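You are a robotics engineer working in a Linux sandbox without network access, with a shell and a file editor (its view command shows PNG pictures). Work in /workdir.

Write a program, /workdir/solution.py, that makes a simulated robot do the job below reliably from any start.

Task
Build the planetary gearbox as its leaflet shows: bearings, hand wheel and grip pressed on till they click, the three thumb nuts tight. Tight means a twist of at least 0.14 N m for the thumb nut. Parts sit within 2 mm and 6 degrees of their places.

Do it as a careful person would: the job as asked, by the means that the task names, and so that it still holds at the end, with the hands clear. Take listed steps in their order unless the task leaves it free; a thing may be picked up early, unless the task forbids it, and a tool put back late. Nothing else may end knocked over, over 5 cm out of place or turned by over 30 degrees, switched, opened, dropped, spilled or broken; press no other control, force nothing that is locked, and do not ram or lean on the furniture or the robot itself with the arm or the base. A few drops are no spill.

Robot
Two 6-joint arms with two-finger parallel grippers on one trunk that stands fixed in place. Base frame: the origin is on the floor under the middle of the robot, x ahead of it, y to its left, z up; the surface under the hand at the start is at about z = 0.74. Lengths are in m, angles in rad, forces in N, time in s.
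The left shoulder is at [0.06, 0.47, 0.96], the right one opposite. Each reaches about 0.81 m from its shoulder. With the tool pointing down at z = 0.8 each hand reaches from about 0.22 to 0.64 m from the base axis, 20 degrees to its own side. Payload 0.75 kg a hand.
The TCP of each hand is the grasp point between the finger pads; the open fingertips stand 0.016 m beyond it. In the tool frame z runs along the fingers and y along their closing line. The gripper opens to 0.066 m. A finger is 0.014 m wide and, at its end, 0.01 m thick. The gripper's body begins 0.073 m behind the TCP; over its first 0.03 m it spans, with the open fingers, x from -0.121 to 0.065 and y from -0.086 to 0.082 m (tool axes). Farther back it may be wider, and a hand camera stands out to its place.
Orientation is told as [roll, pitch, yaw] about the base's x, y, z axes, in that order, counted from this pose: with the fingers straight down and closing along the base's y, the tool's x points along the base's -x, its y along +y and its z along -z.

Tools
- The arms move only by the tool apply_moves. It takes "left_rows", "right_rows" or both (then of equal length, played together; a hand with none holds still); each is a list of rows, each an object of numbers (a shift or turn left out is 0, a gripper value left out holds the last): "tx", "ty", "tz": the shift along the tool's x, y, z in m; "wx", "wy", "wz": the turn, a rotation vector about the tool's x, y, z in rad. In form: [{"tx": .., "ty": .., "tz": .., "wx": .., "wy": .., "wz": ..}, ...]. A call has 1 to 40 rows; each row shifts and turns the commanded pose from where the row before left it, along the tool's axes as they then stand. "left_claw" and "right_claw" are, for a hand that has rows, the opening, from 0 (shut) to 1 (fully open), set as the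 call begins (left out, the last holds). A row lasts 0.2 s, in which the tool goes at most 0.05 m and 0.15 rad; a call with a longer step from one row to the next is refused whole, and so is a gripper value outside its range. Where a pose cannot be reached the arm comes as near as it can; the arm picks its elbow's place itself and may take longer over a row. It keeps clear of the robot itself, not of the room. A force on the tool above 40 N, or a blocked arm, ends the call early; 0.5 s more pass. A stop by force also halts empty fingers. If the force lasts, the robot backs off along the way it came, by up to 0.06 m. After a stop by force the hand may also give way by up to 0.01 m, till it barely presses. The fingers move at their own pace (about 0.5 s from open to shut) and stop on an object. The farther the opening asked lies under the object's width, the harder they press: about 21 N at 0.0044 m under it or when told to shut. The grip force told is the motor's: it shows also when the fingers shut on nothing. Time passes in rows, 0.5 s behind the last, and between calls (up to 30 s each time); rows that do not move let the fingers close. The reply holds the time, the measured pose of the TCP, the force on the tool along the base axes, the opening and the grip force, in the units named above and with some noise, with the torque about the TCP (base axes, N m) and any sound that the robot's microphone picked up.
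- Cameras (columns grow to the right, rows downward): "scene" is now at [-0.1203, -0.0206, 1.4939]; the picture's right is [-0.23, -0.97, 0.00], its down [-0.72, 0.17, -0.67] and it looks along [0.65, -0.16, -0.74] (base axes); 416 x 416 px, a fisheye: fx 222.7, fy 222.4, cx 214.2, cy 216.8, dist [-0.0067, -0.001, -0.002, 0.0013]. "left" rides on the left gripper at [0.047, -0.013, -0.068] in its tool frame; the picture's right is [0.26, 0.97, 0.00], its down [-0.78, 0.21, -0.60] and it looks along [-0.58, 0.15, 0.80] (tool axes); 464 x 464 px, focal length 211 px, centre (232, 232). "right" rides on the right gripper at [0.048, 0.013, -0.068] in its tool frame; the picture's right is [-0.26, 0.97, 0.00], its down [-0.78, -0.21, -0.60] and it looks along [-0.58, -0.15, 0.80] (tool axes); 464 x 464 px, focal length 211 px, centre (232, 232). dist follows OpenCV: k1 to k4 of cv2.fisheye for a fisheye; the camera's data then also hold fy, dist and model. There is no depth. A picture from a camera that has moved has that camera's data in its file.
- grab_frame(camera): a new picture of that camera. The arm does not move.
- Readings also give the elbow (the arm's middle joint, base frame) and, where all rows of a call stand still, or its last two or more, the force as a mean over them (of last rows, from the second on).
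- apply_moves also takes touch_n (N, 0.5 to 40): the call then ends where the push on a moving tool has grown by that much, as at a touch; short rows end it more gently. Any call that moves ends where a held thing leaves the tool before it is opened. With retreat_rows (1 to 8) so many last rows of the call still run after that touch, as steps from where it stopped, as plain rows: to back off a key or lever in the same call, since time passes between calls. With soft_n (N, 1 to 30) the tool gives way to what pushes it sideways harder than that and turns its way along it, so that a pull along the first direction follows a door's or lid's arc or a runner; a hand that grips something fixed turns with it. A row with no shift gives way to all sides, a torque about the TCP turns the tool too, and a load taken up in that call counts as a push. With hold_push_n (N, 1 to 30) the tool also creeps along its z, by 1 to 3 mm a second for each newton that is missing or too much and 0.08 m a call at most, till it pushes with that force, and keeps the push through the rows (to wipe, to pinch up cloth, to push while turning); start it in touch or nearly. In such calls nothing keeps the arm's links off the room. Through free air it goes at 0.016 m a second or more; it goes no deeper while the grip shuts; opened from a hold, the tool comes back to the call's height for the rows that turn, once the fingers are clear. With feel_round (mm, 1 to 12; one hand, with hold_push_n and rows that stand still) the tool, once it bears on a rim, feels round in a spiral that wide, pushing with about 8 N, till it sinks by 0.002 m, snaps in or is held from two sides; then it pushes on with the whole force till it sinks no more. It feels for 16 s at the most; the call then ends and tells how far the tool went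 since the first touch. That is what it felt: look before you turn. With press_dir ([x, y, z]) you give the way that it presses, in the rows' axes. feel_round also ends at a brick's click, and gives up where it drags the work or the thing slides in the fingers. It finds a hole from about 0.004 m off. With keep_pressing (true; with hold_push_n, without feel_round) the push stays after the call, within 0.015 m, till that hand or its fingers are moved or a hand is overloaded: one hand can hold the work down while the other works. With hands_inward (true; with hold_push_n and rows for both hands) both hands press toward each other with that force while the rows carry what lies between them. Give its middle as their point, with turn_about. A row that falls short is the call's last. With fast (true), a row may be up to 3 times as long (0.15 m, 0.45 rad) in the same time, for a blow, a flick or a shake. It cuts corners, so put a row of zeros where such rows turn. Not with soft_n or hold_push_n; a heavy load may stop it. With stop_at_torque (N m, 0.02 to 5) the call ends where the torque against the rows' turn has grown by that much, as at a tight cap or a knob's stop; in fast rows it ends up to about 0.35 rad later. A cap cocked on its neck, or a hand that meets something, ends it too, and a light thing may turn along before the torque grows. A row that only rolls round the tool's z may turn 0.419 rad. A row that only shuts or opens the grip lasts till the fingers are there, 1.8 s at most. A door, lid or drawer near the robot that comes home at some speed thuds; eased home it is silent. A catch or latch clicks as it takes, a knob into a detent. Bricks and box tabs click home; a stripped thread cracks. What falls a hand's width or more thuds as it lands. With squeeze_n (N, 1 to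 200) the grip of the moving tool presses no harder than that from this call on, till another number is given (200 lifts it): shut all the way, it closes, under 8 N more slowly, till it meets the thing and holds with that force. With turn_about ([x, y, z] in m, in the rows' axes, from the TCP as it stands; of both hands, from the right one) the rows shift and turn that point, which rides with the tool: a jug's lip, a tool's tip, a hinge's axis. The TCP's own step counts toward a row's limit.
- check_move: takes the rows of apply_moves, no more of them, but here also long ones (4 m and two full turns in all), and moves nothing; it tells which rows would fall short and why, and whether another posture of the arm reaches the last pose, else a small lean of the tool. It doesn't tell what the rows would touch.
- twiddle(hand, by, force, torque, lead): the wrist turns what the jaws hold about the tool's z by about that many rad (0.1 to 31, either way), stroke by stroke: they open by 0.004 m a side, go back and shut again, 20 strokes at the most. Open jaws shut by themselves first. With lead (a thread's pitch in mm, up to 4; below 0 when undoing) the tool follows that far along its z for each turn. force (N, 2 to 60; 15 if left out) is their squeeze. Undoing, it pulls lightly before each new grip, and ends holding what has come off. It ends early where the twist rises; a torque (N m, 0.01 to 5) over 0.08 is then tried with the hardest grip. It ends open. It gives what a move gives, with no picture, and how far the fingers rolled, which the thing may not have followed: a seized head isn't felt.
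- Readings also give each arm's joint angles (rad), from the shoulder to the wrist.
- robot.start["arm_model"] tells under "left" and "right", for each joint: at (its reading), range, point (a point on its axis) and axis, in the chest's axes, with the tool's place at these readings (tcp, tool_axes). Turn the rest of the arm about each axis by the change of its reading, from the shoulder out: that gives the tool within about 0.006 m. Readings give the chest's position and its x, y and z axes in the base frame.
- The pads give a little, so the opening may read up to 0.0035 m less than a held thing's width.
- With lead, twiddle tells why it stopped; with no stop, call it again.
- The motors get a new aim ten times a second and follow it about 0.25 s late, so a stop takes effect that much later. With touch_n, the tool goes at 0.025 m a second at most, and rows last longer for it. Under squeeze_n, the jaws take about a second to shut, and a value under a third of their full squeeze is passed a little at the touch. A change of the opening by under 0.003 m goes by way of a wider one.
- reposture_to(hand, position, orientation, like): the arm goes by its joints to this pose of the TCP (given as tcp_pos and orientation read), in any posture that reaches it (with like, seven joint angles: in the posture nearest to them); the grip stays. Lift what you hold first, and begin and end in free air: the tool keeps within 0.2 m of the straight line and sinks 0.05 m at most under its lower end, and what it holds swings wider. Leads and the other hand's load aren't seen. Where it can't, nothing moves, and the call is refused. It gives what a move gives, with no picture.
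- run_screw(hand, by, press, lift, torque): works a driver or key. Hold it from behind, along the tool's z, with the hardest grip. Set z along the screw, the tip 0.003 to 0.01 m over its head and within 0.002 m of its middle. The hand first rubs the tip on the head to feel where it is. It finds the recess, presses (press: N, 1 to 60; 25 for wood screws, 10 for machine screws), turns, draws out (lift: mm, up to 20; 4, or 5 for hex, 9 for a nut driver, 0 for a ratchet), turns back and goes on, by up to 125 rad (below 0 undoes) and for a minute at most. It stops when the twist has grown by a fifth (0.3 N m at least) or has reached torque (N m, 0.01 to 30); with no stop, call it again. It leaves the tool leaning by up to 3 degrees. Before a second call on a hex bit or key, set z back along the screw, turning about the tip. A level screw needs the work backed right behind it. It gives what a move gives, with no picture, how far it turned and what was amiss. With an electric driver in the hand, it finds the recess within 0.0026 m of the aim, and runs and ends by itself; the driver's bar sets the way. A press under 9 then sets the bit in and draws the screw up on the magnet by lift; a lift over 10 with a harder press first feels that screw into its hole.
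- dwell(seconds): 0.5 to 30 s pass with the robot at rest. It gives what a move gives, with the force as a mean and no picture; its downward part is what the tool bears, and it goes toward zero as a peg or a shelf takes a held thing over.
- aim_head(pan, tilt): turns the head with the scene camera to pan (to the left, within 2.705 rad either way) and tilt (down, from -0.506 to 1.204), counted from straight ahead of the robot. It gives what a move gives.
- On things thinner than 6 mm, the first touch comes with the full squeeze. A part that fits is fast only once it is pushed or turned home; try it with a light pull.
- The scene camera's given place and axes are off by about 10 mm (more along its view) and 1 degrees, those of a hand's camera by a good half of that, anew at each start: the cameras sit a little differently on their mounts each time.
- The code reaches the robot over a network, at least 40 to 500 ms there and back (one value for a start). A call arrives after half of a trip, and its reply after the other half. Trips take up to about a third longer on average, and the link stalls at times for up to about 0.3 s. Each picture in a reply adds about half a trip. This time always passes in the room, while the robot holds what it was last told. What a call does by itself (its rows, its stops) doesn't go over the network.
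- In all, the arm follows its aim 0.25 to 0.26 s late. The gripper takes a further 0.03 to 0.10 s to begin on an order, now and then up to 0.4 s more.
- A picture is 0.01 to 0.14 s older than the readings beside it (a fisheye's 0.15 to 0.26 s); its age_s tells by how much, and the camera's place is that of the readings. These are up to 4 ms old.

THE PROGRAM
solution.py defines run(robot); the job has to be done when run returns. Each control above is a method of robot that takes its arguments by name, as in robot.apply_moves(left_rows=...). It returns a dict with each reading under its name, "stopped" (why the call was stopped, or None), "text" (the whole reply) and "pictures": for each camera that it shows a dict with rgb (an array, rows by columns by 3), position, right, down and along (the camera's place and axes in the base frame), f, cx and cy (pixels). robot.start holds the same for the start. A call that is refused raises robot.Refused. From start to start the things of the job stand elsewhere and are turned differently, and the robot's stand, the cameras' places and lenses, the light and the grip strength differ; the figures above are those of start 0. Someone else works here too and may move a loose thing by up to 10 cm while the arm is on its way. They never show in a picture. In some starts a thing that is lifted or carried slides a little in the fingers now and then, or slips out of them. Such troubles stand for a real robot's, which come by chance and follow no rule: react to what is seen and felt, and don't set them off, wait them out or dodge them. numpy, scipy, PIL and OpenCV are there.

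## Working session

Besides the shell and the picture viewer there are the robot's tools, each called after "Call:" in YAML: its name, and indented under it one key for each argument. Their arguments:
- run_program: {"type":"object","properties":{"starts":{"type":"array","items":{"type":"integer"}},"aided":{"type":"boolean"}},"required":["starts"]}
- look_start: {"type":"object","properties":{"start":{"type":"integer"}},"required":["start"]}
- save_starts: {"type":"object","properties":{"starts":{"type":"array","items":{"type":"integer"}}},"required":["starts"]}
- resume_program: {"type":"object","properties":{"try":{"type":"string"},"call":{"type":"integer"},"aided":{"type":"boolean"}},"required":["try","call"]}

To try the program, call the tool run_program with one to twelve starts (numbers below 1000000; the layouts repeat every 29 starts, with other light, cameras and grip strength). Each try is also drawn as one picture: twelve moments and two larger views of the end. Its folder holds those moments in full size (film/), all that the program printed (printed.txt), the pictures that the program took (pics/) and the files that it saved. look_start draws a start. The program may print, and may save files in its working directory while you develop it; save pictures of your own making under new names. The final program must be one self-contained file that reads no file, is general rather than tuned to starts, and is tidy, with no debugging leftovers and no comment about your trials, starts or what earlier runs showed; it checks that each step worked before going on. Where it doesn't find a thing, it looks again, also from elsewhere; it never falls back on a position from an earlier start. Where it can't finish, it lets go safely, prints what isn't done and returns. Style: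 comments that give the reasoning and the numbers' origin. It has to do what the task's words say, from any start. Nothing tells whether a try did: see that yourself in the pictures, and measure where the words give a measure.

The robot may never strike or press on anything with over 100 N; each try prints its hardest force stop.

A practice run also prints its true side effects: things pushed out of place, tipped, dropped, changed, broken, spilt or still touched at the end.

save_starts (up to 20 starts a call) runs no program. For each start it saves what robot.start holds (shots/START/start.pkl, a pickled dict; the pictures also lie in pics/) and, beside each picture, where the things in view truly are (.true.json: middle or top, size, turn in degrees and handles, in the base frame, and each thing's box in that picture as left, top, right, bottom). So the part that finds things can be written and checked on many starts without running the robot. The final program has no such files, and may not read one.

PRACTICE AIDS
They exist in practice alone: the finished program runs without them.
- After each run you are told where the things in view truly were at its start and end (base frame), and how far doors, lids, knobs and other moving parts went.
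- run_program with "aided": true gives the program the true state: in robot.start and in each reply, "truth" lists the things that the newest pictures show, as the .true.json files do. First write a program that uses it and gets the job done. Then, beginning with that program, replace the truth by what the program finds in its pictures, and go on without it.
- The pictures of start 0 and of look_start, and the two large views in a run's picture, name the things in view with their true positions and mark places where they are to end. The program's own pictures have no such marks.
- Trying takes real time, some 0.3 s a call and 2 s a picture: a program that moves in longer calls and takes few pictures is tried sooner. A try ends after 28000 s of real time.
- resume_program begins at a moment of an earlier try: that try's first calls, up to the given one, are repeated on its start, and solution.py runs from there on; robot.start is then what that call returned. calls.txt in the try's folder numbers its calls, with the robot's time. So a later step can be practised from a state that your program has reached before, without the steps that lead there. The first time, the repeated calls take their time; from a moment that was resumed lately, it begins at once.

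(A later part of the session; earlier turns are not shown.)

```bash
cd /workdir && cat src/a_geom.py src/b_arm.py
```

```text
import cv2
import numpy as np
from scipy.optimize import least_squares
from scipy.spatial.transform import Rotation

MM = 0.001
UP = np.array([0.0, 0.0, 1.0])


# ---------------------------------------------------------------- poses (4 x 4 matrices)

def shift(x=0.0, y=0.0, z=0.0):
    X = np.eye(4)
    X[:3, 3] = x, y, z
    return X


def turn(axis, angle):
    """A turn about the x, y or z axis (0, 1, 2)."""
    X = np.eye(4)
    i, j = (axis + 1) % 3, (axis + 2) % 3
    X[i, i] = X[j, j] = np.cos(angle)
    X[j, i] = np.sin(angle)
    X[i, j] = -X[j, i]
    return X


def inv(X):
    Y = np.eye(4)
    Y[:3, :3] = X[:3, :3].T
    Y[:3, 3] = -X[:3, :3].T @ X[:3, 3]
    return Y


def carry(X, points):
    return points @ X[:3, :3].T + X[:3, 3]


def nudge(X, step):
    """X turned about its own origin by the rotation vector step[:3] and shifted by step[3:]."""
    Y = X.copy()
    Y[:3, :3] = cv2.Rodrigues(np.array(step[:3], float))[0] @ X[:3, :3]
    Y[:3, 3] += step[3:]
    return Y


def gap(A, B):
    """The step with which nudge takes B to A."""
    R = A[:3, :3] @ B[:3, :3].T
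    axis = (R - R.T)[[2, 0, 1], [1, 2, 0]] / 2
    angle = np.arctan2(np.linalg.norm(axis), (np.trace(R) - 1) / 2)
    return np.concatenate([axis / np.sinc(min(angle, 3.14) / np.pi), A[:3, 3] - B[:3, 3]])


def raised(X, height):
    return shift(z=height) @ X


def slid(X, eye, point, normal, height, share):
    """X moved along the eye's ray to a point, by a share of the way that brings the point into a plane."""
    ray = point - eye
    return shift(*ray * share * (height - point @ normal) / (ray @ normal)) @ X


def wrap(angle, period=2 * np.pi):
    return (angle + period / 2) % period - period / 2


def heading(vector):
    return np.arctan2(vector[1], vector[0])


def polar(radius, angle):
    return np.stack([radius * np.cos(angle), radius * np.sin(angle)], -1)


def tilt(X):
    return np.arccos(np.clip(X[2, 2], -1, 1))


def weights(*sigmas):
    """The information matrix of independent errors of these sizes."""
    return np.diag(1 / np.square(sigmas))


def weights_in(frame, X, *sigmas):
    """The same for a nudge of X, where the errors are turns about and shifts along the axes of frame."""
    A = np.eye(6)
    A[3:, :3] = np.cross(np.eye(3), (frame - X)[:3, 3]).T
    A = np.kron(np.eye(2), frame[:3, :3].T) @ A
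    return A.T @ weights(*sigmas) @ A


DOWN = turn(1, np.pi)  # the tool at roll = pitch = yaw = 0


# ---------------------------------------------------------------- kinematics
# Link lengths and joint ranges as robot.start["arm_model"] gives them, without its idle third joint.

UPPER_ARM, FOREARM, WRIST_TO_TCP = np.array([0.06, 0.0, 0.3]), 0.3, 0.1997
JOINT_LOW = np.array([-3.05, -1.81, 0.04, -3.05, -1.83, -3.05])
JOINT_HIGH = np.array([3.05, 1.22, 3.10, 3.05, 2.19, 3.05])


class Chain:
    """The geometry of one arm: waist, shoulder, elbow and a ball wrist."""

    def __init__(self, side):
        self.sense = {"left": -1, "right": 1}[side]
        self.shoulder = np.array([0.06, -0.47 * self.sense, 0.96])

    def frames(self, q):
        """The poses of the elbow, the wrist and the tool."""
        elbow = shift(*self.shoulder) @ turn(2, self.sense * q[0]) @ turn(1, q[1]) @ shift(*UPPER_ARM)
        wrist = elbow @ turn(1, q[2]) @ shift(z=FOREARM)
        hand = turn(2, self.sense * q[3]) @ turn(1, q[4]) @ turn(2, self.sense * q[5])
        return elbow, wrist, wrist @ hand @ shift(z=WRIST_TO_TCP)

    def forward(self, q):
        return self.frames(q)[2]

    def inverse(self, X, least=0.0):
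        """The elbow-up joint angles for a tool pose; one beyond reach gives the elbow its least bend."""
        wrist = X[:3, 3] - X[:3, 2] * WRIST_TO_TCP - self.shoulder
        upper, offset = np.linalg.norm(UPPER_ARM), np.arctan2(UPPER_ARM[0], UPPER_ARM[2])
        bend = np.arccos(np.clip((wrist @ wrist - upper ** 2 - FOREARM ** 2) / (2 * upper * FOREARM), -1, np.cos(least)))
        lean = (np.arctan2(np.hypot(*wrist[:2]), wrist[2])
                - np.arctan2(FOREARM * np.sin(bend), upper + FOREARM * np.cos(bend)))
        M = (turn(2, heading(wrist)) @ turn(1, lean + bend)).T @ X
        return np.array([self.sense * heading(wrist), lean - offset, bend + offset,
                         self.sense * heading(M[:2, 2]), np.arccos(np.clip(M[2, 2], -1, 1)),
                         self.sense * np.arctan2(M[2, 1], -M[2, 0])])

    def load(self, q):
        """The levers (m) with which the arm's own weight bears on the shoulder and on the elbow."""
        elbow, wrist, tool = (np.hypot(*(X[:2, 3] - self.shoulder[:2])) for X in self.frames(q))
        hand = 0.6 * wrist + 0.4 * tool
        return 0.5 * (elbow + hand), hand - elbow


# ---------------------------------------------------------------- the arms

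FULL_OPENING = 0.066
SIGHT = np.array([0.0, -0.41, 0.912])  # a camera's ray to the middle of what its fingers leave free
ROW_SHIFT, ROW_TURN, ROWS = 0.045, 0.135, 40  # a tenth under the robot's limits for a row; rows in a call


def reading(reply, side):
    X = np.eye(4)
    X[:3, :3] = Rotation.from_euler("xyz", reply[side + "_orientation"]).as_matrix()
    X[:3, 3] = reply[side + "_tcp_pos"]
    return X @ DOWN


def camera_pose(data):
    X = np.eye(4)
    X[:3, :3] = Rotation.from_matrix(np.c_[data["right"], data["down"], data["along"]]).as_matrix()
    X[:3, 3] = data["position"]
    return X


class Mishap(Exception):
    """Something did not go as planned; the step is begun again from a fresh look."""


class Link:
    """The robot, with its newest readings at hand."""

    def __init__(self, robot):
        self.robot, self.reply, self.clicks = robot, robot.start, 0

    def call(self, name, **arguments):
        reply = getattr(self.robot, name)(**arguments)
        if "left_tcp_pos" in reply:
            self.reply = reply
        heard = [line for line in reply["text"].splitlines() if line.startswith("heard")]
        self.clicks += any("snap" in line or "click" in line for line in heard)
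        return reply


class Arm(Chain):
    """One arm. Poses handed to it are true ones; its encoders read each joint off by a constant and a sag."""

    def __init__(self, link, side):
        super().__init__(side)
        self.link, self.side = link, side
        self.offsets, self.sag = np.zeros(6), np.zeros(2)
        self.mount = inv(reading(link.reply, side)) @ camera_pose(link.reply["pictures"][side])
        self.trend = np.zeros(6)  # the way that each joint last moved
        self.restart()

    @property
    def joints(self):
        return self.inverse(reading(self.link.reply, self.side))

    @property
    def tool(self):
        return self.actual(self.joints)

    @property
    def width(self):
        return self.link.reply[self.side + "_grip_width"]

    def error(self, q):
        return self.offsets + np.r_[0, self.sag * self.load(q), 0, 0, 0]

    def actual(self, q):
        return self.forward(q + self.error(q))

    def aim(self, X):
        q = self.inverse(X, 0.18)
        return q - self.error(q - self.offsets)

    def reaches(self, X, margin=0.25):
        """The margin is the elbow's least bend: a nearly stretched arm cannot correct its reach."""
        if np.linalg.norm(X[:3, 3] - X[:3, 2] * WRIST_TO_TCP - self.shoulder) > 0.606:
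            return False
        q = self.inverse(X) - self.offsets
        return q[2] > 0.2 + margin and q[4] > 0.25 and (q > JOINT_LOW + 0.08).all() and (q < JOINT_HIGH - 0.08).all()

    def works(self, X):
        """Whether the hand can come down to X from above."""
        return self.reaches(X) and self.reaches(raised(X, 0.06), 0.2)

    def drag(self, q):
        """How far the command leads the joints while they move as they last did (measured in free moves)."""
        lever = self.load(q)[0] - 0.3
        friction = np.array([3.5, 17 + 35 * lever, 9, 4, 6, 5]) * self.trend
        return (friction + [0, -8 - 45 * lever, 0, 0, 0, 0]) * 0.001 + self.lag

    def rows(self, path, pace=1.0):
        """Rows that take the joints through these angles; one that turns back first crosses its friction."""
        rows = []
        for q in path:
            before, self.trend = self.trend, np.clip(self.trend + (q - self.goal) / 0.002, -1, 1)
            if np.abs(self.trend - before)[:3].max() > 0.9:
                rows += self.steps(self.goal + self.drag(self.goal), 1.0)
            rows += self.steps(q + self.drag(q), pace)
            self.goal = q
        return rows

    def steps(self, q, pace):
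        """Rows that take the command to these angles, straight in the joints."""
        start, n, excess = self.inverse(self.command), 0, 2
        while excess > 1:
            n = max(n + 1, int(n * excess))
            poses = [self.command] + [self.forward(start + (q - start) * (k + 1) / n) for k in range(n)]
            steps = np.array([gap(inv(A) @ B, np.eye(4)) for A, B in zip(poses, poses[1:])])
            excess = np.max(np.linalg.norm(steps.reshape(-1, 2, 3), axis=2) / [ROW_TURN, ROW_SHIFT]) / pace
        self.command = poses[-1]
        return [dict(zip(("wx", "wy", "wz", "tx", "ty", "tz"), map(float, step))) for step in steps]

    def restart(self):
        self.goal, self.command = self.joints, reading(self.link.reply, self.side)
        self.lag, self.short, self.landings = np.zeros(6), np.zeros(6), 0

    def play(self, rows, opening=None, **options):
        if opening is not None:
            options[self.side + "_claw"] = float(np.clip(opening / FULL_OPENING, 0, 1))
        for first in range(0, len(rows), ROWS):
            reply = self.link.call("apply_moves", **{self.side + "_rows": rows[first:first + ROWS]}, **options)
            if reply["stopped"]:
                break
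        if reply["stopped"]:
            self.restart()
        elif "hold_push_n" in options:  # the command has crept along the push and is left level with the tool
            way = reading(reply, self.side)[:3, :3] @ options["press_dir"]
            now = reading(reply, self.side)
            self.command = shift(*way * (way @ (now - self.command)[:3, 3])) @ self.command
            goal = self.forward(self.goal)
            self.goal = self.inverse(shift(*way * (way @ (now - goal)[:3, 3])) @ goal)
        return reply

    def follow(self, poses, pace=1.0, **options):
        return self.play(self.rows([self.aim(X) for X in poses], pace), **options)

    def move(self, poses, **options):
        """Follow poses on which nothing should stop the hand."""
        stopped = self.follow(poses, **options)["stopped"]
        if stopped:
            raise Mishap(f"the {self.side} arm was stopped: {stopped}")

    def grip(self, opening, rows=1, **options):
        return self.play([{"tx": 0.0}] * rows, opening, **options)

    def sync(self):
        """Make the command known again; only in free air."""
        q = self.goal + self.drag(self.goal)
        self.command, self.landings = self.forward(q), 0
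        self.link.call("reposture_to", hand=self.side, position=self.command[:3, 3].tolist(),
                       orientation=Rotation.from_matrix((self.command @ DOWN)[:3, :3]).as_euler("xyz").tolist(),
                       like=np.insert(q, 2, 0).tolist())

    def snap(self):
        return self.link.call("grab_frame", camera=self.side)["pictures"][self.side]["rgb"]

    def picture(self, rgb, q, width):
        return Picture(rgb, self.actual(q) @ self.mount, finger_mask(self.mount, width))

    def look(self):
        return self.picture(self.snap(), self.joints, self.width)

    def view(self, point, distance, swing=0.0, pitch=0.0, roll=0.0):
        """The steepest tool pose, from that pitch on, whose camera has the point at that distance."""
        for pitch in np.arange(pitch, 1.1, 0.05):
            X = hand_pose(point, heading(point - self.shoulder) + swing, pitch) @ turn(2, roll)
            X = shift(*(point - carry(X @ self.mount, SIGHT * distance))) @ X
            if self.reaches(X, 0.35):
                break
        return X

    def rise(self, height, pace=1.0, **options):
        start = self.tool
        n = int(np.ceil(height / 0.02))
        return self.follow([raised(start, height * (k + 1) / n) for k in range(n)], pace, **options)

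    def travel(self, X, height, opening=None):
        """Rise to the travel height, cross over and come down to X."""
        start = self.actual(self.goal)
        up = [raised(start, rise) for rise in np.arange(0.03, height - start[2, 3] + 0.029, 0.03)]
        a, b = self.aim(([start] + up)[-1]), self.aim(raised(X, max(0.0, height - X[2, 3])))
        n = int(np.abs(b - a).max() / 0.4) + 1
        across = [self.actual(a + (b - a) * (k + 1) / n) for k in range(n)]
        self.move(up + [raised(Y, max(0.0, height - Y[2, 3])) for Y in across])
        self.sync()
        down = [raised(X, rise) for rise in np.arange(0, height - X[2, 3], 0.04)[::-1]]
        if down or opening is not None:
            self.move(down or [X], opening=opening)

    def arrive(self, X, tolerance=0.65 * MM, tries=4, rise=0.024):
        """Come down to X until it is met sideways.

        Friction leaves each joint short of its aim, by much the same whenever it comes the same way. So the
        hand always comes from above, with the joints that a descent hardly moves coming from one side, and
        the mean of what was missing is added to the next try's aim."""
        goal = self.aim(X)
        above, aside = self.aim(raised(X, rise)) - goal, np.array([0.008, 0, -0.008, 0.015, 0, 0.015])
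        for _ in range(tries):
            path = [goal + above * (1 - t) + aside * max(0, 1 - 1.5 * t) for t in np.arange(7) / 6]
            self.lag = self.lag + self.short / min(self.landings + 0.25, 3) * bool(self.landings)
            self.move([self.actual(q) for q in path])
            self.short, self.landings = goal - self.joints, self.landings + 1
            miss = gap(X, self.tool)
            if np.hypot(*miss[3:5]) < tolerance and np.linalg.norm(miss[:3]) < 0.015 and -0.007 < miss[5] < 0.004:
                break

    def sink(self, height, stride=6 * MM):
        """Command one move straight down to that height. The arm is soft: it presses with about 1 N for each mm
        that it is held short."""
        way, start = self.tool[2, 3] - height, self.actual(self.goal)
        n = int(np.ceil(way / stride))
        if n > 0:
            self.follow([raised(start, -way * (k + 1) / n) for k in range(n)])
        return self.tool[2, 3] - height

    def lower(self, height):
        """Go on down to that height, making up once for what friction holds back."""
        if self.sink(height) > 1 * MM:
            self.sink(height)
        return self.tool[2, 3] - height

    def press(self, force, turns=(0.0,) * 5, about=None, **options):
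        """Push straight down with that force, and meanwhile turn, row by row, about the vertical through a point."""
        start = self.tool
        way = (inv(self.forward(self.aim(start))) @ self.forward(self.aim(raised(start, -0.01))))[:3, 3] / 0.01
        if about is not None:
            options["turn_about"] = carry(inv(start), about).tolist()
        rows = [dict(zip(("wx", "wy", "wz"), map(float, -start[2, :3] * angle))) for angle in turns]
        return self.play(rows, hold_push_n=force, press_dir=(way / np.linalg.norm(way)).tolist(), **options)

    def roll(self, angle, stride=0.4, **options):
        """Turn the wrist alone; like the turns of a press, clockwise from above."""
        n = int(abs(angle) / stride) + 1
        self.command, self.goal = self.command @ turn(2, angle), self.goal + np.eye(6)[5] * self.sense * angle
        return self.play([{"wz": float(angle / n)}] * n, **options)


def hand_pose(point, yaw, pitch=0.0):
    """The tool at a point, closing level; it looks out along yaw and leans back from it by pitch."""
    return shift(*point) @ turn(2, yaw) @ turn(1, -pitch) @ DOWN
```

```bash
cd /workdir && cat src/c_vision.py src/d_shapes.py
```

```text
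# ---------------------------------------------------------------- pictures and the fit of a shape to their edges

FOCAL, CENTRE, SIZE = 210.9, 231.5, 464  # hand cameras; the centre counted from the first pixel's middle


def pixels(points):
    """Where points given in a hand camera's frame appear."""
    return points[..., :2] / np.maximum(points[..., 2:], 0.004) * FOCAL + CENTRE


def sample(image, uv):
    uv = np.asarray(uv, np.float32)
    flat = uv.reshape(1, -1, 2) if uv.ndim < 3 else uv
    values = cv2.remap(image, flat[..., 0], flat[..., 1], cv2.INTER_LINEAR)
    return values.reshape(uv.shape[:-1] + image.shape[2:])


ANY = np.zeros(3)


class Shape:
    """Edge points of a thing, with upright solid or hollow cylinders that stand for its bulk. Built in mm.

    An edge may name a mix of red, green and blue that rises across it, outward for a circle."""

    def __init__(self):
        self.marks = np.zeros((0, 3, 3))  # for each edge point: its place, its tangent and its colour
        self.limbs, self.solids = [], []

    def add(self, points, tangents, colour):
        self.marks = np.vstack([self.marks, np.stack(np.broadcast_arrays(points * MM, tangents, colour), 1)])

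    def outline(self, corners, n, colour=ANY):
        for a, b in zip(np.array(corners), np.array(corners)[1:]):
            self.add(a + np.outer((np.arange(n) + 0.5) / n, b - a), (b - a) / np.linalg.norm(b - a), colour)

    def circle(self, radius, z, n, at=(0, 0), colour=ANY):
        angle = np.arange(n) * 2 * np.pi / n
        self.add(np.c_[polar(radius, angle) + at, np.full(n, z)], np.c_[polar(1, angle + np.pi / 2), np.zeros(n)],
                 colour)

    def limb(self, radius, low, high, n, at=(0, 0), colour=ANY):
        """The two lines along which a cylinder's side turns away from the eye."""
        heights = low + (high - low) * (np.arange(n) + 0.5) / n
        self.limbs.append((np.array(at) * MM, radius * MM, heights * MM, colour))

    def solid(self, radius, low, high, bore=0, at=(0, 0)):
        self.solids.append(np.array([*at, low, high, radius, bore]) * MM)

    def tube(self, radius, bore, high, n, at=(0, 0), low=0):
        for z in (low, high):
            self.circle(radius, z, n, at)
            if bore:
                self.circle(bore, z, max(12, int(n * bore / radius)), at)
        self.limb(radius, low + 0.5, high - 0.5, int(high - low) // 2, at)
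        self.solid(radius, low, high, bore, at)

    def join(self, other, X, edges):
        """Take in the bulk, and perhaps the edge points, of another shape that stands upright at X."""
        for x, y, low, high, radius, bore in other.solids:
            x, y, z = carry(X, np.array([x, y, 0]))
            self.solids.append(np.array([x, y, low + z, high + z, radius, bore]))
        if edges:
            self.add(carry(X, other.marks[:, 0]) / MM, other.marks[:, 1] @ X[:3, :3].T, other.marks[:, 2])

    def distance(self, points):
        """How far points are from the bulk; below zero inside."""
        x, y, low, high, radius, bore = np.array(self.solids).T
        out, z = np.hypot(points[..., :1] - x, points[..., 1:2] - y), points[..., 2:]
        return np.maximum(np.maximum(out - radius, np.where(bore > 0, bore - out, -1)),
                          np.maximum(z - high, low - z)).min(-1)

    def edges(self, eye):
        marks = [self.marks]
        for at, radius, heights, colour in self.limbs:
            spread = np.arccos(min(1.0, radius / np.linalg.norm(eye[:2] - at)))
            for side in (-1, 1):
                foot = np.r_[at + polar(radius, heading(eye[:2] - at) + side * spread), 0]
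                marks.append(np.stack(np.broadcast_arrays(foot + np.outer(heights, UP), -side * UP, colour), 1))
        return np.vstack(marks)

    def hides(self, points, eye):
        """Which points' rays to the eye pass through a solid (shrunk by 0.1 mm, to spare its own edges)."""
        if not self.solids:
            return np.zeros(len(points), bool)
        x, y, low, high, radius, bore = np.array(self.solids).T
        ray = (eye - points)[:, :, None] + 1e-9
        ends = (low + 0.1 * MM - points[:, 2:]) / ray[:, 2], (high - 0.1 * MM - points[:, 2:]) / ray[:, 2]
        enter, leave = np.clip(np.minimum(*ends), 0, 1), np.clip(np.maximum(*ends), 0, 1)
        x, y = points[:, :1] - x, points[:, 1:2] - y
        closest = np.clip(-(x * ray[:, 0] + y * ray[:, 1]) / (ray[:, 0] ** 2 + ray[:, 1] ** 2), enter, leave)
        first, least, last = (np.hypot(x + t * ray[:, 0], y + t * ray[:, 1]) for t in (enter, closest, leave))
        return ((leave > enter) & (least < radius - 0.05 * MM) & (np.maximum(first, last) > bore + 0.05 * MM)).any(1)


def lattice(reach, step, axes):
    """Shifts on a regular grid along these axes (rows)."""
    steps = np.arange(-round(reach / step), round(reach / step) + 1) * step
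    return np.stack(np.meshgrid(*[steps] * len(axes)), -1).reshape(-1, len(axes)) @ axes


class Fit:
    """A fitted pose and the information that the picture gave about it. share: how many of the edge points agree
    with the picture. support: the strength of those that do, less a little for each of the others."""

    def __init__(self, pose, information, share, support):
        self.pose, self.information, self.share, self.support = pose, information, share, support


class Picture:
    """A hand camera's picture, with the camera's pose and a mask of what the fingers cover."""

    def __init__(self, rgb, camera, covered):
        self.rgb, self.camera, self.covered = rgb, camera, covered
        self.smooth = cv2.GaussianBlur(rgb.astype(np.float32), (0, 0), 0.6)
        self.slope = [cv2.Scharr(self.smooth, -1, *order) / 32 for order in ((1, 0), (0, 1))]

    def project(self, points):
        return pixels(carry(inv(self.camera), points))

    def clear(self, uv):
        index = np.clip(np.round(uv).astype(int), 0, SIZE - 1)
        return (np.abs(uv - CENTRE) < CENTRE - 4).all(-1) & (self.covered[index[..., 1], index[..., 0]] == 0)

    def trace(self, X, points, tangents):
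        """The pixels of a shape's edge points and the edges' normals there."""
        uv = self.project(carry(X, points))
        along = self.project(carry(X, points + 0.1 * MM * tangents)) - uv
        along /= np.linalg.norm(along, axis=1, keepdims=True) + 1e-12
        return uv, np.c_[-along[:, 1], along[:, 0]]

    def marks(self, shape, X, others):
        """The marks of a shape at X that neither it nor the others (shape, pose) hide. Where several crowd into
        two pixels, as on a circle seen edge on, one stands for them all."""
        eye = self.camera[:3, 3]
        marks = shape.edges(carry(inv(X), eye))
        for other, Y in ((shape, X), *others):
            marks = marks[~other.hides(carry(inv(Y) @ X, marks[:, 0]), carry(inv(Y), eye))]
        cells = np.round(self.project(carry(X, marks[:, 0])) / 2) @ [1, SIZE]
        return marks[np.unique(cells, return_index=True)[1]]

    def visible(self, shape, X, others=()):
        marks = self.marks(shape, X, others)
        return marks[self.clear(self.project(carry(X, marks[:, 0])))].transpose(1, 0, 2)

    def contrast(self, uv, normals, colours):
        """How much the picture changes per pixel across edges at these places."""
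        change = sample(self.slope[0], uv) * normals[..., :1] + sample(self.slope[1], uv) * normals[..., 1:]
        return np.where(colours.any(-1), (change * colours).sum(-1), np.sqrt(np.square(change).mean(-1)))

    def search(self, shape, poses, shifts, keep, others=()):
        """Try every pose at every shift, and return the few that have the most contrast under their edges."""
        scores = []
        for X in poses:
            points, tangents, colours = self.marks(shape, X, others).transpose(1, 0, 2)
            if not len(points):
                scores.append(np.zeros(len(shifts)))
                continue
            uv = self.project(carry(X, points) + shifts[:, None])
            size, clear = self.contrast(uv, self.trace(X, points, tangents)[1], colours), self.clear(uv)
            scores.append((clear * (size / (np.abs(size) + 6) - 0.3)).sum(1))  # 0.3: what chance gives
        scores, found = np.array(scores), []
        for _ in range(keep):
            pose, best = np.unravel_index(scores.argmax(), scores.shape)
            scores[pose, np.linalg.norm(shifts - shifts[best], axis=1) < 3 * MM] = -np.inf
            found.append(shift(*shifts[best]) @ poses[pose])
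        return found

    def seek(self, uv, normals, colours, reach):
        """The offset to the likeliest edge along each normal, and its weight (0 where there is none)."""
        steps = np.arange(-reach - 1, reach + 1.1, 0.5)
        path = uv[:, None] + steps[:, None] * normals[:, None]
        size = self.contrast(path, normals[:, None], colours[:, None])
        inner = size[:, 2:-2]
        peak = (inner >= size[:, 1:-3]) & (inner > size[:, 3:-1]) & (inner > 2.5)  # 2.5: above the grain
        score = peak * inner / (np.abs(inner) + 12) * np.exp(-0.5 * (steps[2:-2] / (0.55 * reach)) ** 2)
        best, row = score.argmax(1) + 2, np.arange(len(uv))
        before, top, after = size[row, best - 2], size[row, best], size[row, best + 2]
        fine = np.clip(0.5 * (before - after) / np.minimum(before - 2 * top + after, -1e-6), -0.6, 0.6)
        return steps[best] + fine, np.where(score.max(1) > 0, top / (np.abs(top) + 12), 0)

    def fit(self, shape, X, trust, reaches=(6, 4, 3, 2, 2), others=(), guess=None):
        """Draw the shape from X onto the picture's edges; trust is the information behind guess (X if None)."""
        guess = X if guess is None else guess
        for reach in reaches:
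            points, tangents, colours = self.visible(shape, X, others)
            if len(points) < 8:
                return Fit(X, np.zeros((6, 6)), 0.0, -np.inf)
            uv, normals = self.trace(X, points, tangents)
            offset, strength = self.seek(uv, normals, colours, reach)
            found = uv + offset[:, None] * normals
            for _ in range(3):
                uv, normals = self.trace(X, points, tangents)
                miss = ((found - uv) * normals).sum(1)
                J = self.sensitivity(X, points, normals)
                weight = strength / (1 + (miss / (0.28 * reach)) ** 2) / 0.4 ** 2  # an edge is good to 0.4 px
                information = J.T @ (J * weight[:, None])
                X = nudge(X, np.linalg.solve(information + trust, J.T @ (weight * miss) + trust @ gap(guess, X)))
        agree = (np.abs(miss) < 0.8) & (strength > 0)
        return Fit(X, information, agree.mean(), np.where(agree, strength, -0.25).sum())

    def sensitivity(self, X, points, normals):
        """How far each edge point's pixel moves along its normal for each part of a nudge of X."""
        world = carry(X, points)
        local = carry(inv(self.camera), world)
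        push = np.c_[normals, -(normals * local[:, :2]).sum(1) / local[:, 2]] * FOCAL / local[:, 2:]
        push = push @ self.camera[:3, :3].T
        return np.c_[np.cross(world - X[:3, 3], push), push]


# ---------------------------------------------------------------- the fingers as their camera sees them
# Measured in pictures at several openings: the tip is an edge from x = -0.7 to 9.3 mm at z = 16 mm, and the
# two outlines that show run back from its ends with these slopes.

TIP_NEAR, TIP_FAR = np.array([9.3, 0.5, 16]), np.array([-0.7, 0, 16])
RUN_NEAR, RUN_FAR = np.array([0.1674, 0.519, -1]), np.array([-0.3612, 0.0984, -1])
BRIGHT = np.ones(3) / 3


def finger_shape(width):
    shape = Shape()
    for side in (-1, 1):
        mirror, half = np.array([1, side, 1]), np.array([0, width / MM / 2, 0])
        for a, b, n in ((TIP_NEAR + 0.2 * (TIP_FAR - TIP_NEAR), TIP_NEAR + 0.8 * (TIP_FAR - TIP_NEAR), 4),
                        (TIP_FAR + 2 * RUN_FAR, TIP_FAR + 46 * RUN_FAR, 24),
                        (TIP_NEAR + 19 * RUN_NEAR, TIP_NEAR + 2 * RUN_NEAR, 14)):
            shape.outline([(end + half) * mirror for end in (a, b)[::side]], n, BRIGHT)
    return shape


def finger_mask(mount, width, margin=3):
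    blade = [TIP_NEAR, TIP_FAR, TIP_FAR + 70 * RUN_FAR, TIP_NEAR + 50 * RUN_NEAR, (17.6, 3, -34), (-26, 40, -54)]
    root = [(16, 3, -22), (16, 22, -16), (17, 45, -30), (19, 50, -54), (19, 4, -54), (-26, 50, -54), (-26, 7, -54)]
    mask = np.zeros((SIZE, SIZE), np.uint8)
    for side in (-1, 1):
        for corners in (blade, root):
            corners = (np.array(corners) * MM + [0, width / 2, 0]) * [1, side, 1]
            cv2.fillConvexPoly(mask, cv2.convexHull(np.round(pixels(carry(inv(mount), corners))).astype(np.int32)), 1)
    return cv2.dilate(mask, np.ones((2 * margin + 1,) * 2, np.uint8))


def sight_fingers(rgb, mount, width):
    """The tool's pose in a picture whose camera is put at the given mount, which may be 15 mm off.

    The fingers have windows with edges much like their outline. Only beside the outline is it bright, and
    several guesses are followed up, of which the one that agrees best wins."""
    picture, shape = Picture(rgb, mount, np.zeros((SIZE, SIZE), np.uint8)), finger_shape(width)
    grey = np.sqrt(cv2.GaussianBlur(picture.smooth.mean(2), (0, 0), 1.5) + 1)
    shifts = np.mgrid[-15:15.1:1.5, -15:15.1:1.5, -15:15.1:1.5].reshape(3, -1).T * MM
    normals = picture.trace(np.eye(4), shape.marks[:, 0], shape.marks[:, 1])[1]
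    uv = picture.project(shape.marks[:, 0] + shifts[:, None])
    score, fits = (sample(grey, uv + 4 * normals) - sample(grey, uv - 4 * normals)).sum(1), []
    for _ in range(16):
        best = shifts[score.argmax()]
        score[np.linalg.norm(shifts - best, axis=1) < 3.1 * MM] = -np.inf
        fits.append(picture.fit(shape, shift(*best), weights(0.012, 0.012, 0.012, 0.01, 0.01, 0.01), (8, 5, 3, 2),
                                guess=np.eye(4)))
    return max(fits, key=lambda fit: fit.share)


# ---------------------------------------------------------------- the parts
# Sizes in mm, measured in close pictures. A part's origin is the middle of its foot, and z is its axis.

TABLE, MAT = 0.740, 0.748
POSTS = polar(37.5, np.arange(3) * 2 * np.pi / 3)
CRANK = np.array([18.0, 0.0])  # the pin on the hand wheel
SQUARE = np.array([[1, 1], [-1, 1], [-1, -1], [1, -1], [1, 1]])
RED = np.array([0.7, -0.7, 0])


def base_shape():
    shape = Shape()
    shape.circle(75, 12, 120)
    shape.circle(75, 2, 60)
    shape.solid(75, 0, 12)
    for post in POSTS:
        shape.limb(3.95, 15, 59, 14, post)
        shape.circle(3, 61, 16, post)
        shape.solid(3.9, 12, 60, at=post)
    shape.circle(3.3, 19.6, 12)
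    return shape


def sun_shape():
    shape = Shape()
    shape.circle(15.5, 14, 36)
    shape.solid(21, 0, 13)
    shape.limb(3.95, 16, 59, 14)
    shape.solid(3.9, 13, 61.5)
    shape.solid(2.8, 61.5, 68)
    return shape


def planet_shape():
    shape = Shape()
    shape.circle(15.5, 14, 36)
    shape.circle(11.3, 13.2, 36)
    shape.circle(11.2, 8, 24)
    shape.circle(5.1, 8, 24)
    shape.circle(15.5, 0, 36)
    shape.circle(5.1, 0, 24)
    shape.solid(21, 0, 13.2, 11.3)
    shape.solid(15, 0, 8, 5.1)
    return shape


def bearing_shape():
    """Steel mirrors its surroundings; only the red seal has edges that keep their place."""
    shape = Shape()
    shape.circle(8.95, 7, 36, colour=-RED)
    shape.circle(5.9, 7, 24, colour=RED)
    shape.circle(8.95, 0, 36, colour=-RED)
    shape.circle(5.9, 0, 24, colour=RED)
    shape.solid(11, 0, 7, 4.2)
    return shape


def ring_shape():
    shape = Shape()
    shape.circle(68.2, 14, 180)
    shape.circle(68.2, 0, 120)
    shape.solid(68.2, 0, 14, 54)
    return shape


def spacer_shape():
    """The black spacer is darker than whatever lies beside it, and its bore is darker still."""
    shape = Shape()
    shape.limb(7, 0.5, 15.5, 12, colour=BRIGHT)
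    for z in (0, 16):
        shape.circle(7, z, 32)
        shape.circle(4.5, z, 22, colour=BRIGHT)
    shape.solid(7, 0, 16, 4.5)
    return shape


def carrier_shape():
    shape = Shape()
    shape.tube(15.5, 11.3, 10, 36)
    shape.circle(5, 4, 14)
    shape.solid(15.5, 0, 4, 5)
    for post in POSTS:
        shape.tube(10.5, 4.4, 10, 28, post)
        along = post / 37.5
        for across in (7.5 * along[::-1] * [-1, 1], 7.5 * along[::-1] * [1, -1]):
            for z in (0, 10):
                shape.outline([[*along * 15 + across, z], [*along * 29 + across, z]], 6)
        for out in (19, 22, 25, 28):
            shape.solid(7.2, 0, 10, at=along * out)
    return shape


def nut_shape():
    """A knurled disc on a boss."""
    shape = Shape()
    shape.tube(8, 0, 4.5, 24)
    shape.tube(12.2, 4, 14, 40, low=4.5)
    shape.circle(4, 0, 12, colour=BRIGHT)
    return shape


def wheel_shape():
    shape = Shape()
    shape.circle(27.1, 10, 64, colour=-RED)
    shape.circle(27.1, 0, 64, colour=-RED)
    shape.solid(27.1, 0, 10)
    shape.outline(np.c_[2.9 * SQUARE, np.full(5, 10)], 4, RED)
    shape.limb(3.9, 14, 21, 6, CRANK, RED)
    shape.circle(3.5, 21.7, 16, CRANK, RED)
    shape.solid(3.5, 10, 21.5, at=CRANK)
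    return shape


def grip_shape():
    """A cylinder with a rounded top and a hole in its foot."""
    shape = Shape()
    shape.tube(8, 0, 22.5, 32)
    shape.circle(6.2, 25, 24)
    shape.solid(6.2, 22, 25)
    shape.circle(4.2, 0, 20, colour=BRIGHT)
    return shape


class Kind:
    """A sort of part: its outer radius and height, how wide it is where it is held, and how high up that is.

    period: the turn after which it fits again, 0 if any will do. falls: the tilts at which it lies when it has
    fallen over. perch: how high it waits on a peg. straddle: the opening with which the fingertips press on it."""

    def __init__(self, name, count, colour, shape, radius, height, width, level, straddle, period=0.0, falls=(),
                 perch=0):
        self.name, self.count, self.colour, self.shape = name, count, colour, shape
        self.radius, self.height, self.width, self.level = radius * MM, height * MM, width * MM, level * MM
        self.straddle, self.period, self.falls, self.perch = straddle * MM, period, falls, perch * MM


SIDE, HEAD = np.pi / 2, np.pi
SUN = Kind("sun gear", 1, "white", sun_shape(), 21, 68, 8, 52, 0, falls=(1.85,))
PLANET = Kind("planet gear", 3, "gold", planet_shape(), 21, 14, 42, 8, 24, falls=(SIDE, HEAD))
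BEARING = Kind("ball bearing", 4, "seal", bearing_shape(), 11, 7, 22, 5, 11.5, falls=(SIDE,), perch=6)
RING = Kind("ring gear", 1, "teal", ring_shape(), 68, 14, 14, 10, 0)
SPACER = Kind("spacer", 4, "black", spacer_shape(), 7, 16, 14, 9, 10, falls=(SIDE,))
CARRIER = Kind("carrier", 1, "blue", carrier_shape(), 48, 10, 15, 7, 23, 2 * np.pi / 3, (HEAD,))
NUT = Kind("thumb nut", 3, "gold", nut_shape(), 12.5, 14, 25, 9.5, 12, falls=(0.7, SIDE, HEAD))
WHEEL = Kind("hand wheel", 1, "red", wheel_shape(), 27, 10, 54, 7, 12)
GRIP = Kind("grip", 1, "white", grip_shape(), 8, 25, 16, 14, 0, falls=(SIDE, HEAD))
KINDS = SUN, PLANET, BEARING, RING, SPACER, CARRIER, NUT, WHEEL, GRIP
BASE = base_shape()


class Part:
    """A part at a pose; the score (1 at most) tells how well it showed in a picture taken from that distance."""

    def __init__(self, kind, pose, score=1.0, distance=0.0):
        self.kind, self.pose, self.score, self.distance = kind, pose, score, distance

    @property
    def middle(self):
        return carry(self.pose, UP * min(self.kind.height, 0.025) / 2)

    def overlaps(self, other):
        near = other.kind.shape.distance(carry(inv(other.pose), self.middle)) < 0.6 * min(self.kind.radius, 0.02)
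        return near or np.linalg.norm((self.middle - other.middle)[:2]) < 0.012


class Seat(Part):
    """A part's place on the base, and the way there.

    Built from heights of the part's foot over the mat (mm): where it ends, where it meets a pin, where it meets
    teeth or a square that it has to be turned to (by up to twist), and where the fingers let it go."""

    def __init__(self, kind, at, foot, pins, teeth, twist, release, click):
        super().__init__(kind, shift(*np.r_[at, foot] * MM))
        self.gates = [((height - foot) * MM, height in pins) for height in pins + teeth]
        self.entry, self.release = self.gates[0][0], (release - foot) * MM
        self.twist, self.click = twist, click
        self.steepest = 0.32 if kind is NUT else 0.5  # the hand's lean; a nut is turned about the hand's own axis


def leaflet():
    """The seats in the leaflet's order. Each part rests on the one before; the posts end at 61 mm, the sun's shaft
    at 80. A twist is a little over half the pitch of 15 teeth, of 45 teeth, or of a square's corners. A bearing's
    pocket has no room for the fingers."""
    middle, posts = [(0, 0)], list(POSTS)
    return [Seat(kind, at, *way) for kind, places, *way in (
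        (SUN, middle, 12, [19.6], [], 0, 12, False),
        (PLANET, posts, 12, [61], [26, 20], 0.25, 13, False),
        (BEARING, posts, 20, [61], [], 0, 27, True),
        (RING, middle, 12, [], [26, 20], 0.1, 14, False),
        (SPACER, posts, 27, [61], [], 0, 30, False),
        (CARRIER, middle, 43, [80, 61], [], 0, 46, False),
        (BEARING, middle, 47, [80], [], 0, 54, True),
        (NUT, posts, 53, [61], [], 0, 53, False),
        (SPACER, middle, 54, [80], [], 0, 58, False),
        (WHEEL, middle, 70, [], [80], 0.85, 74, True),
        (GRIP, middle, 80, [92], [], 0, 86, True)) for at in places]
```

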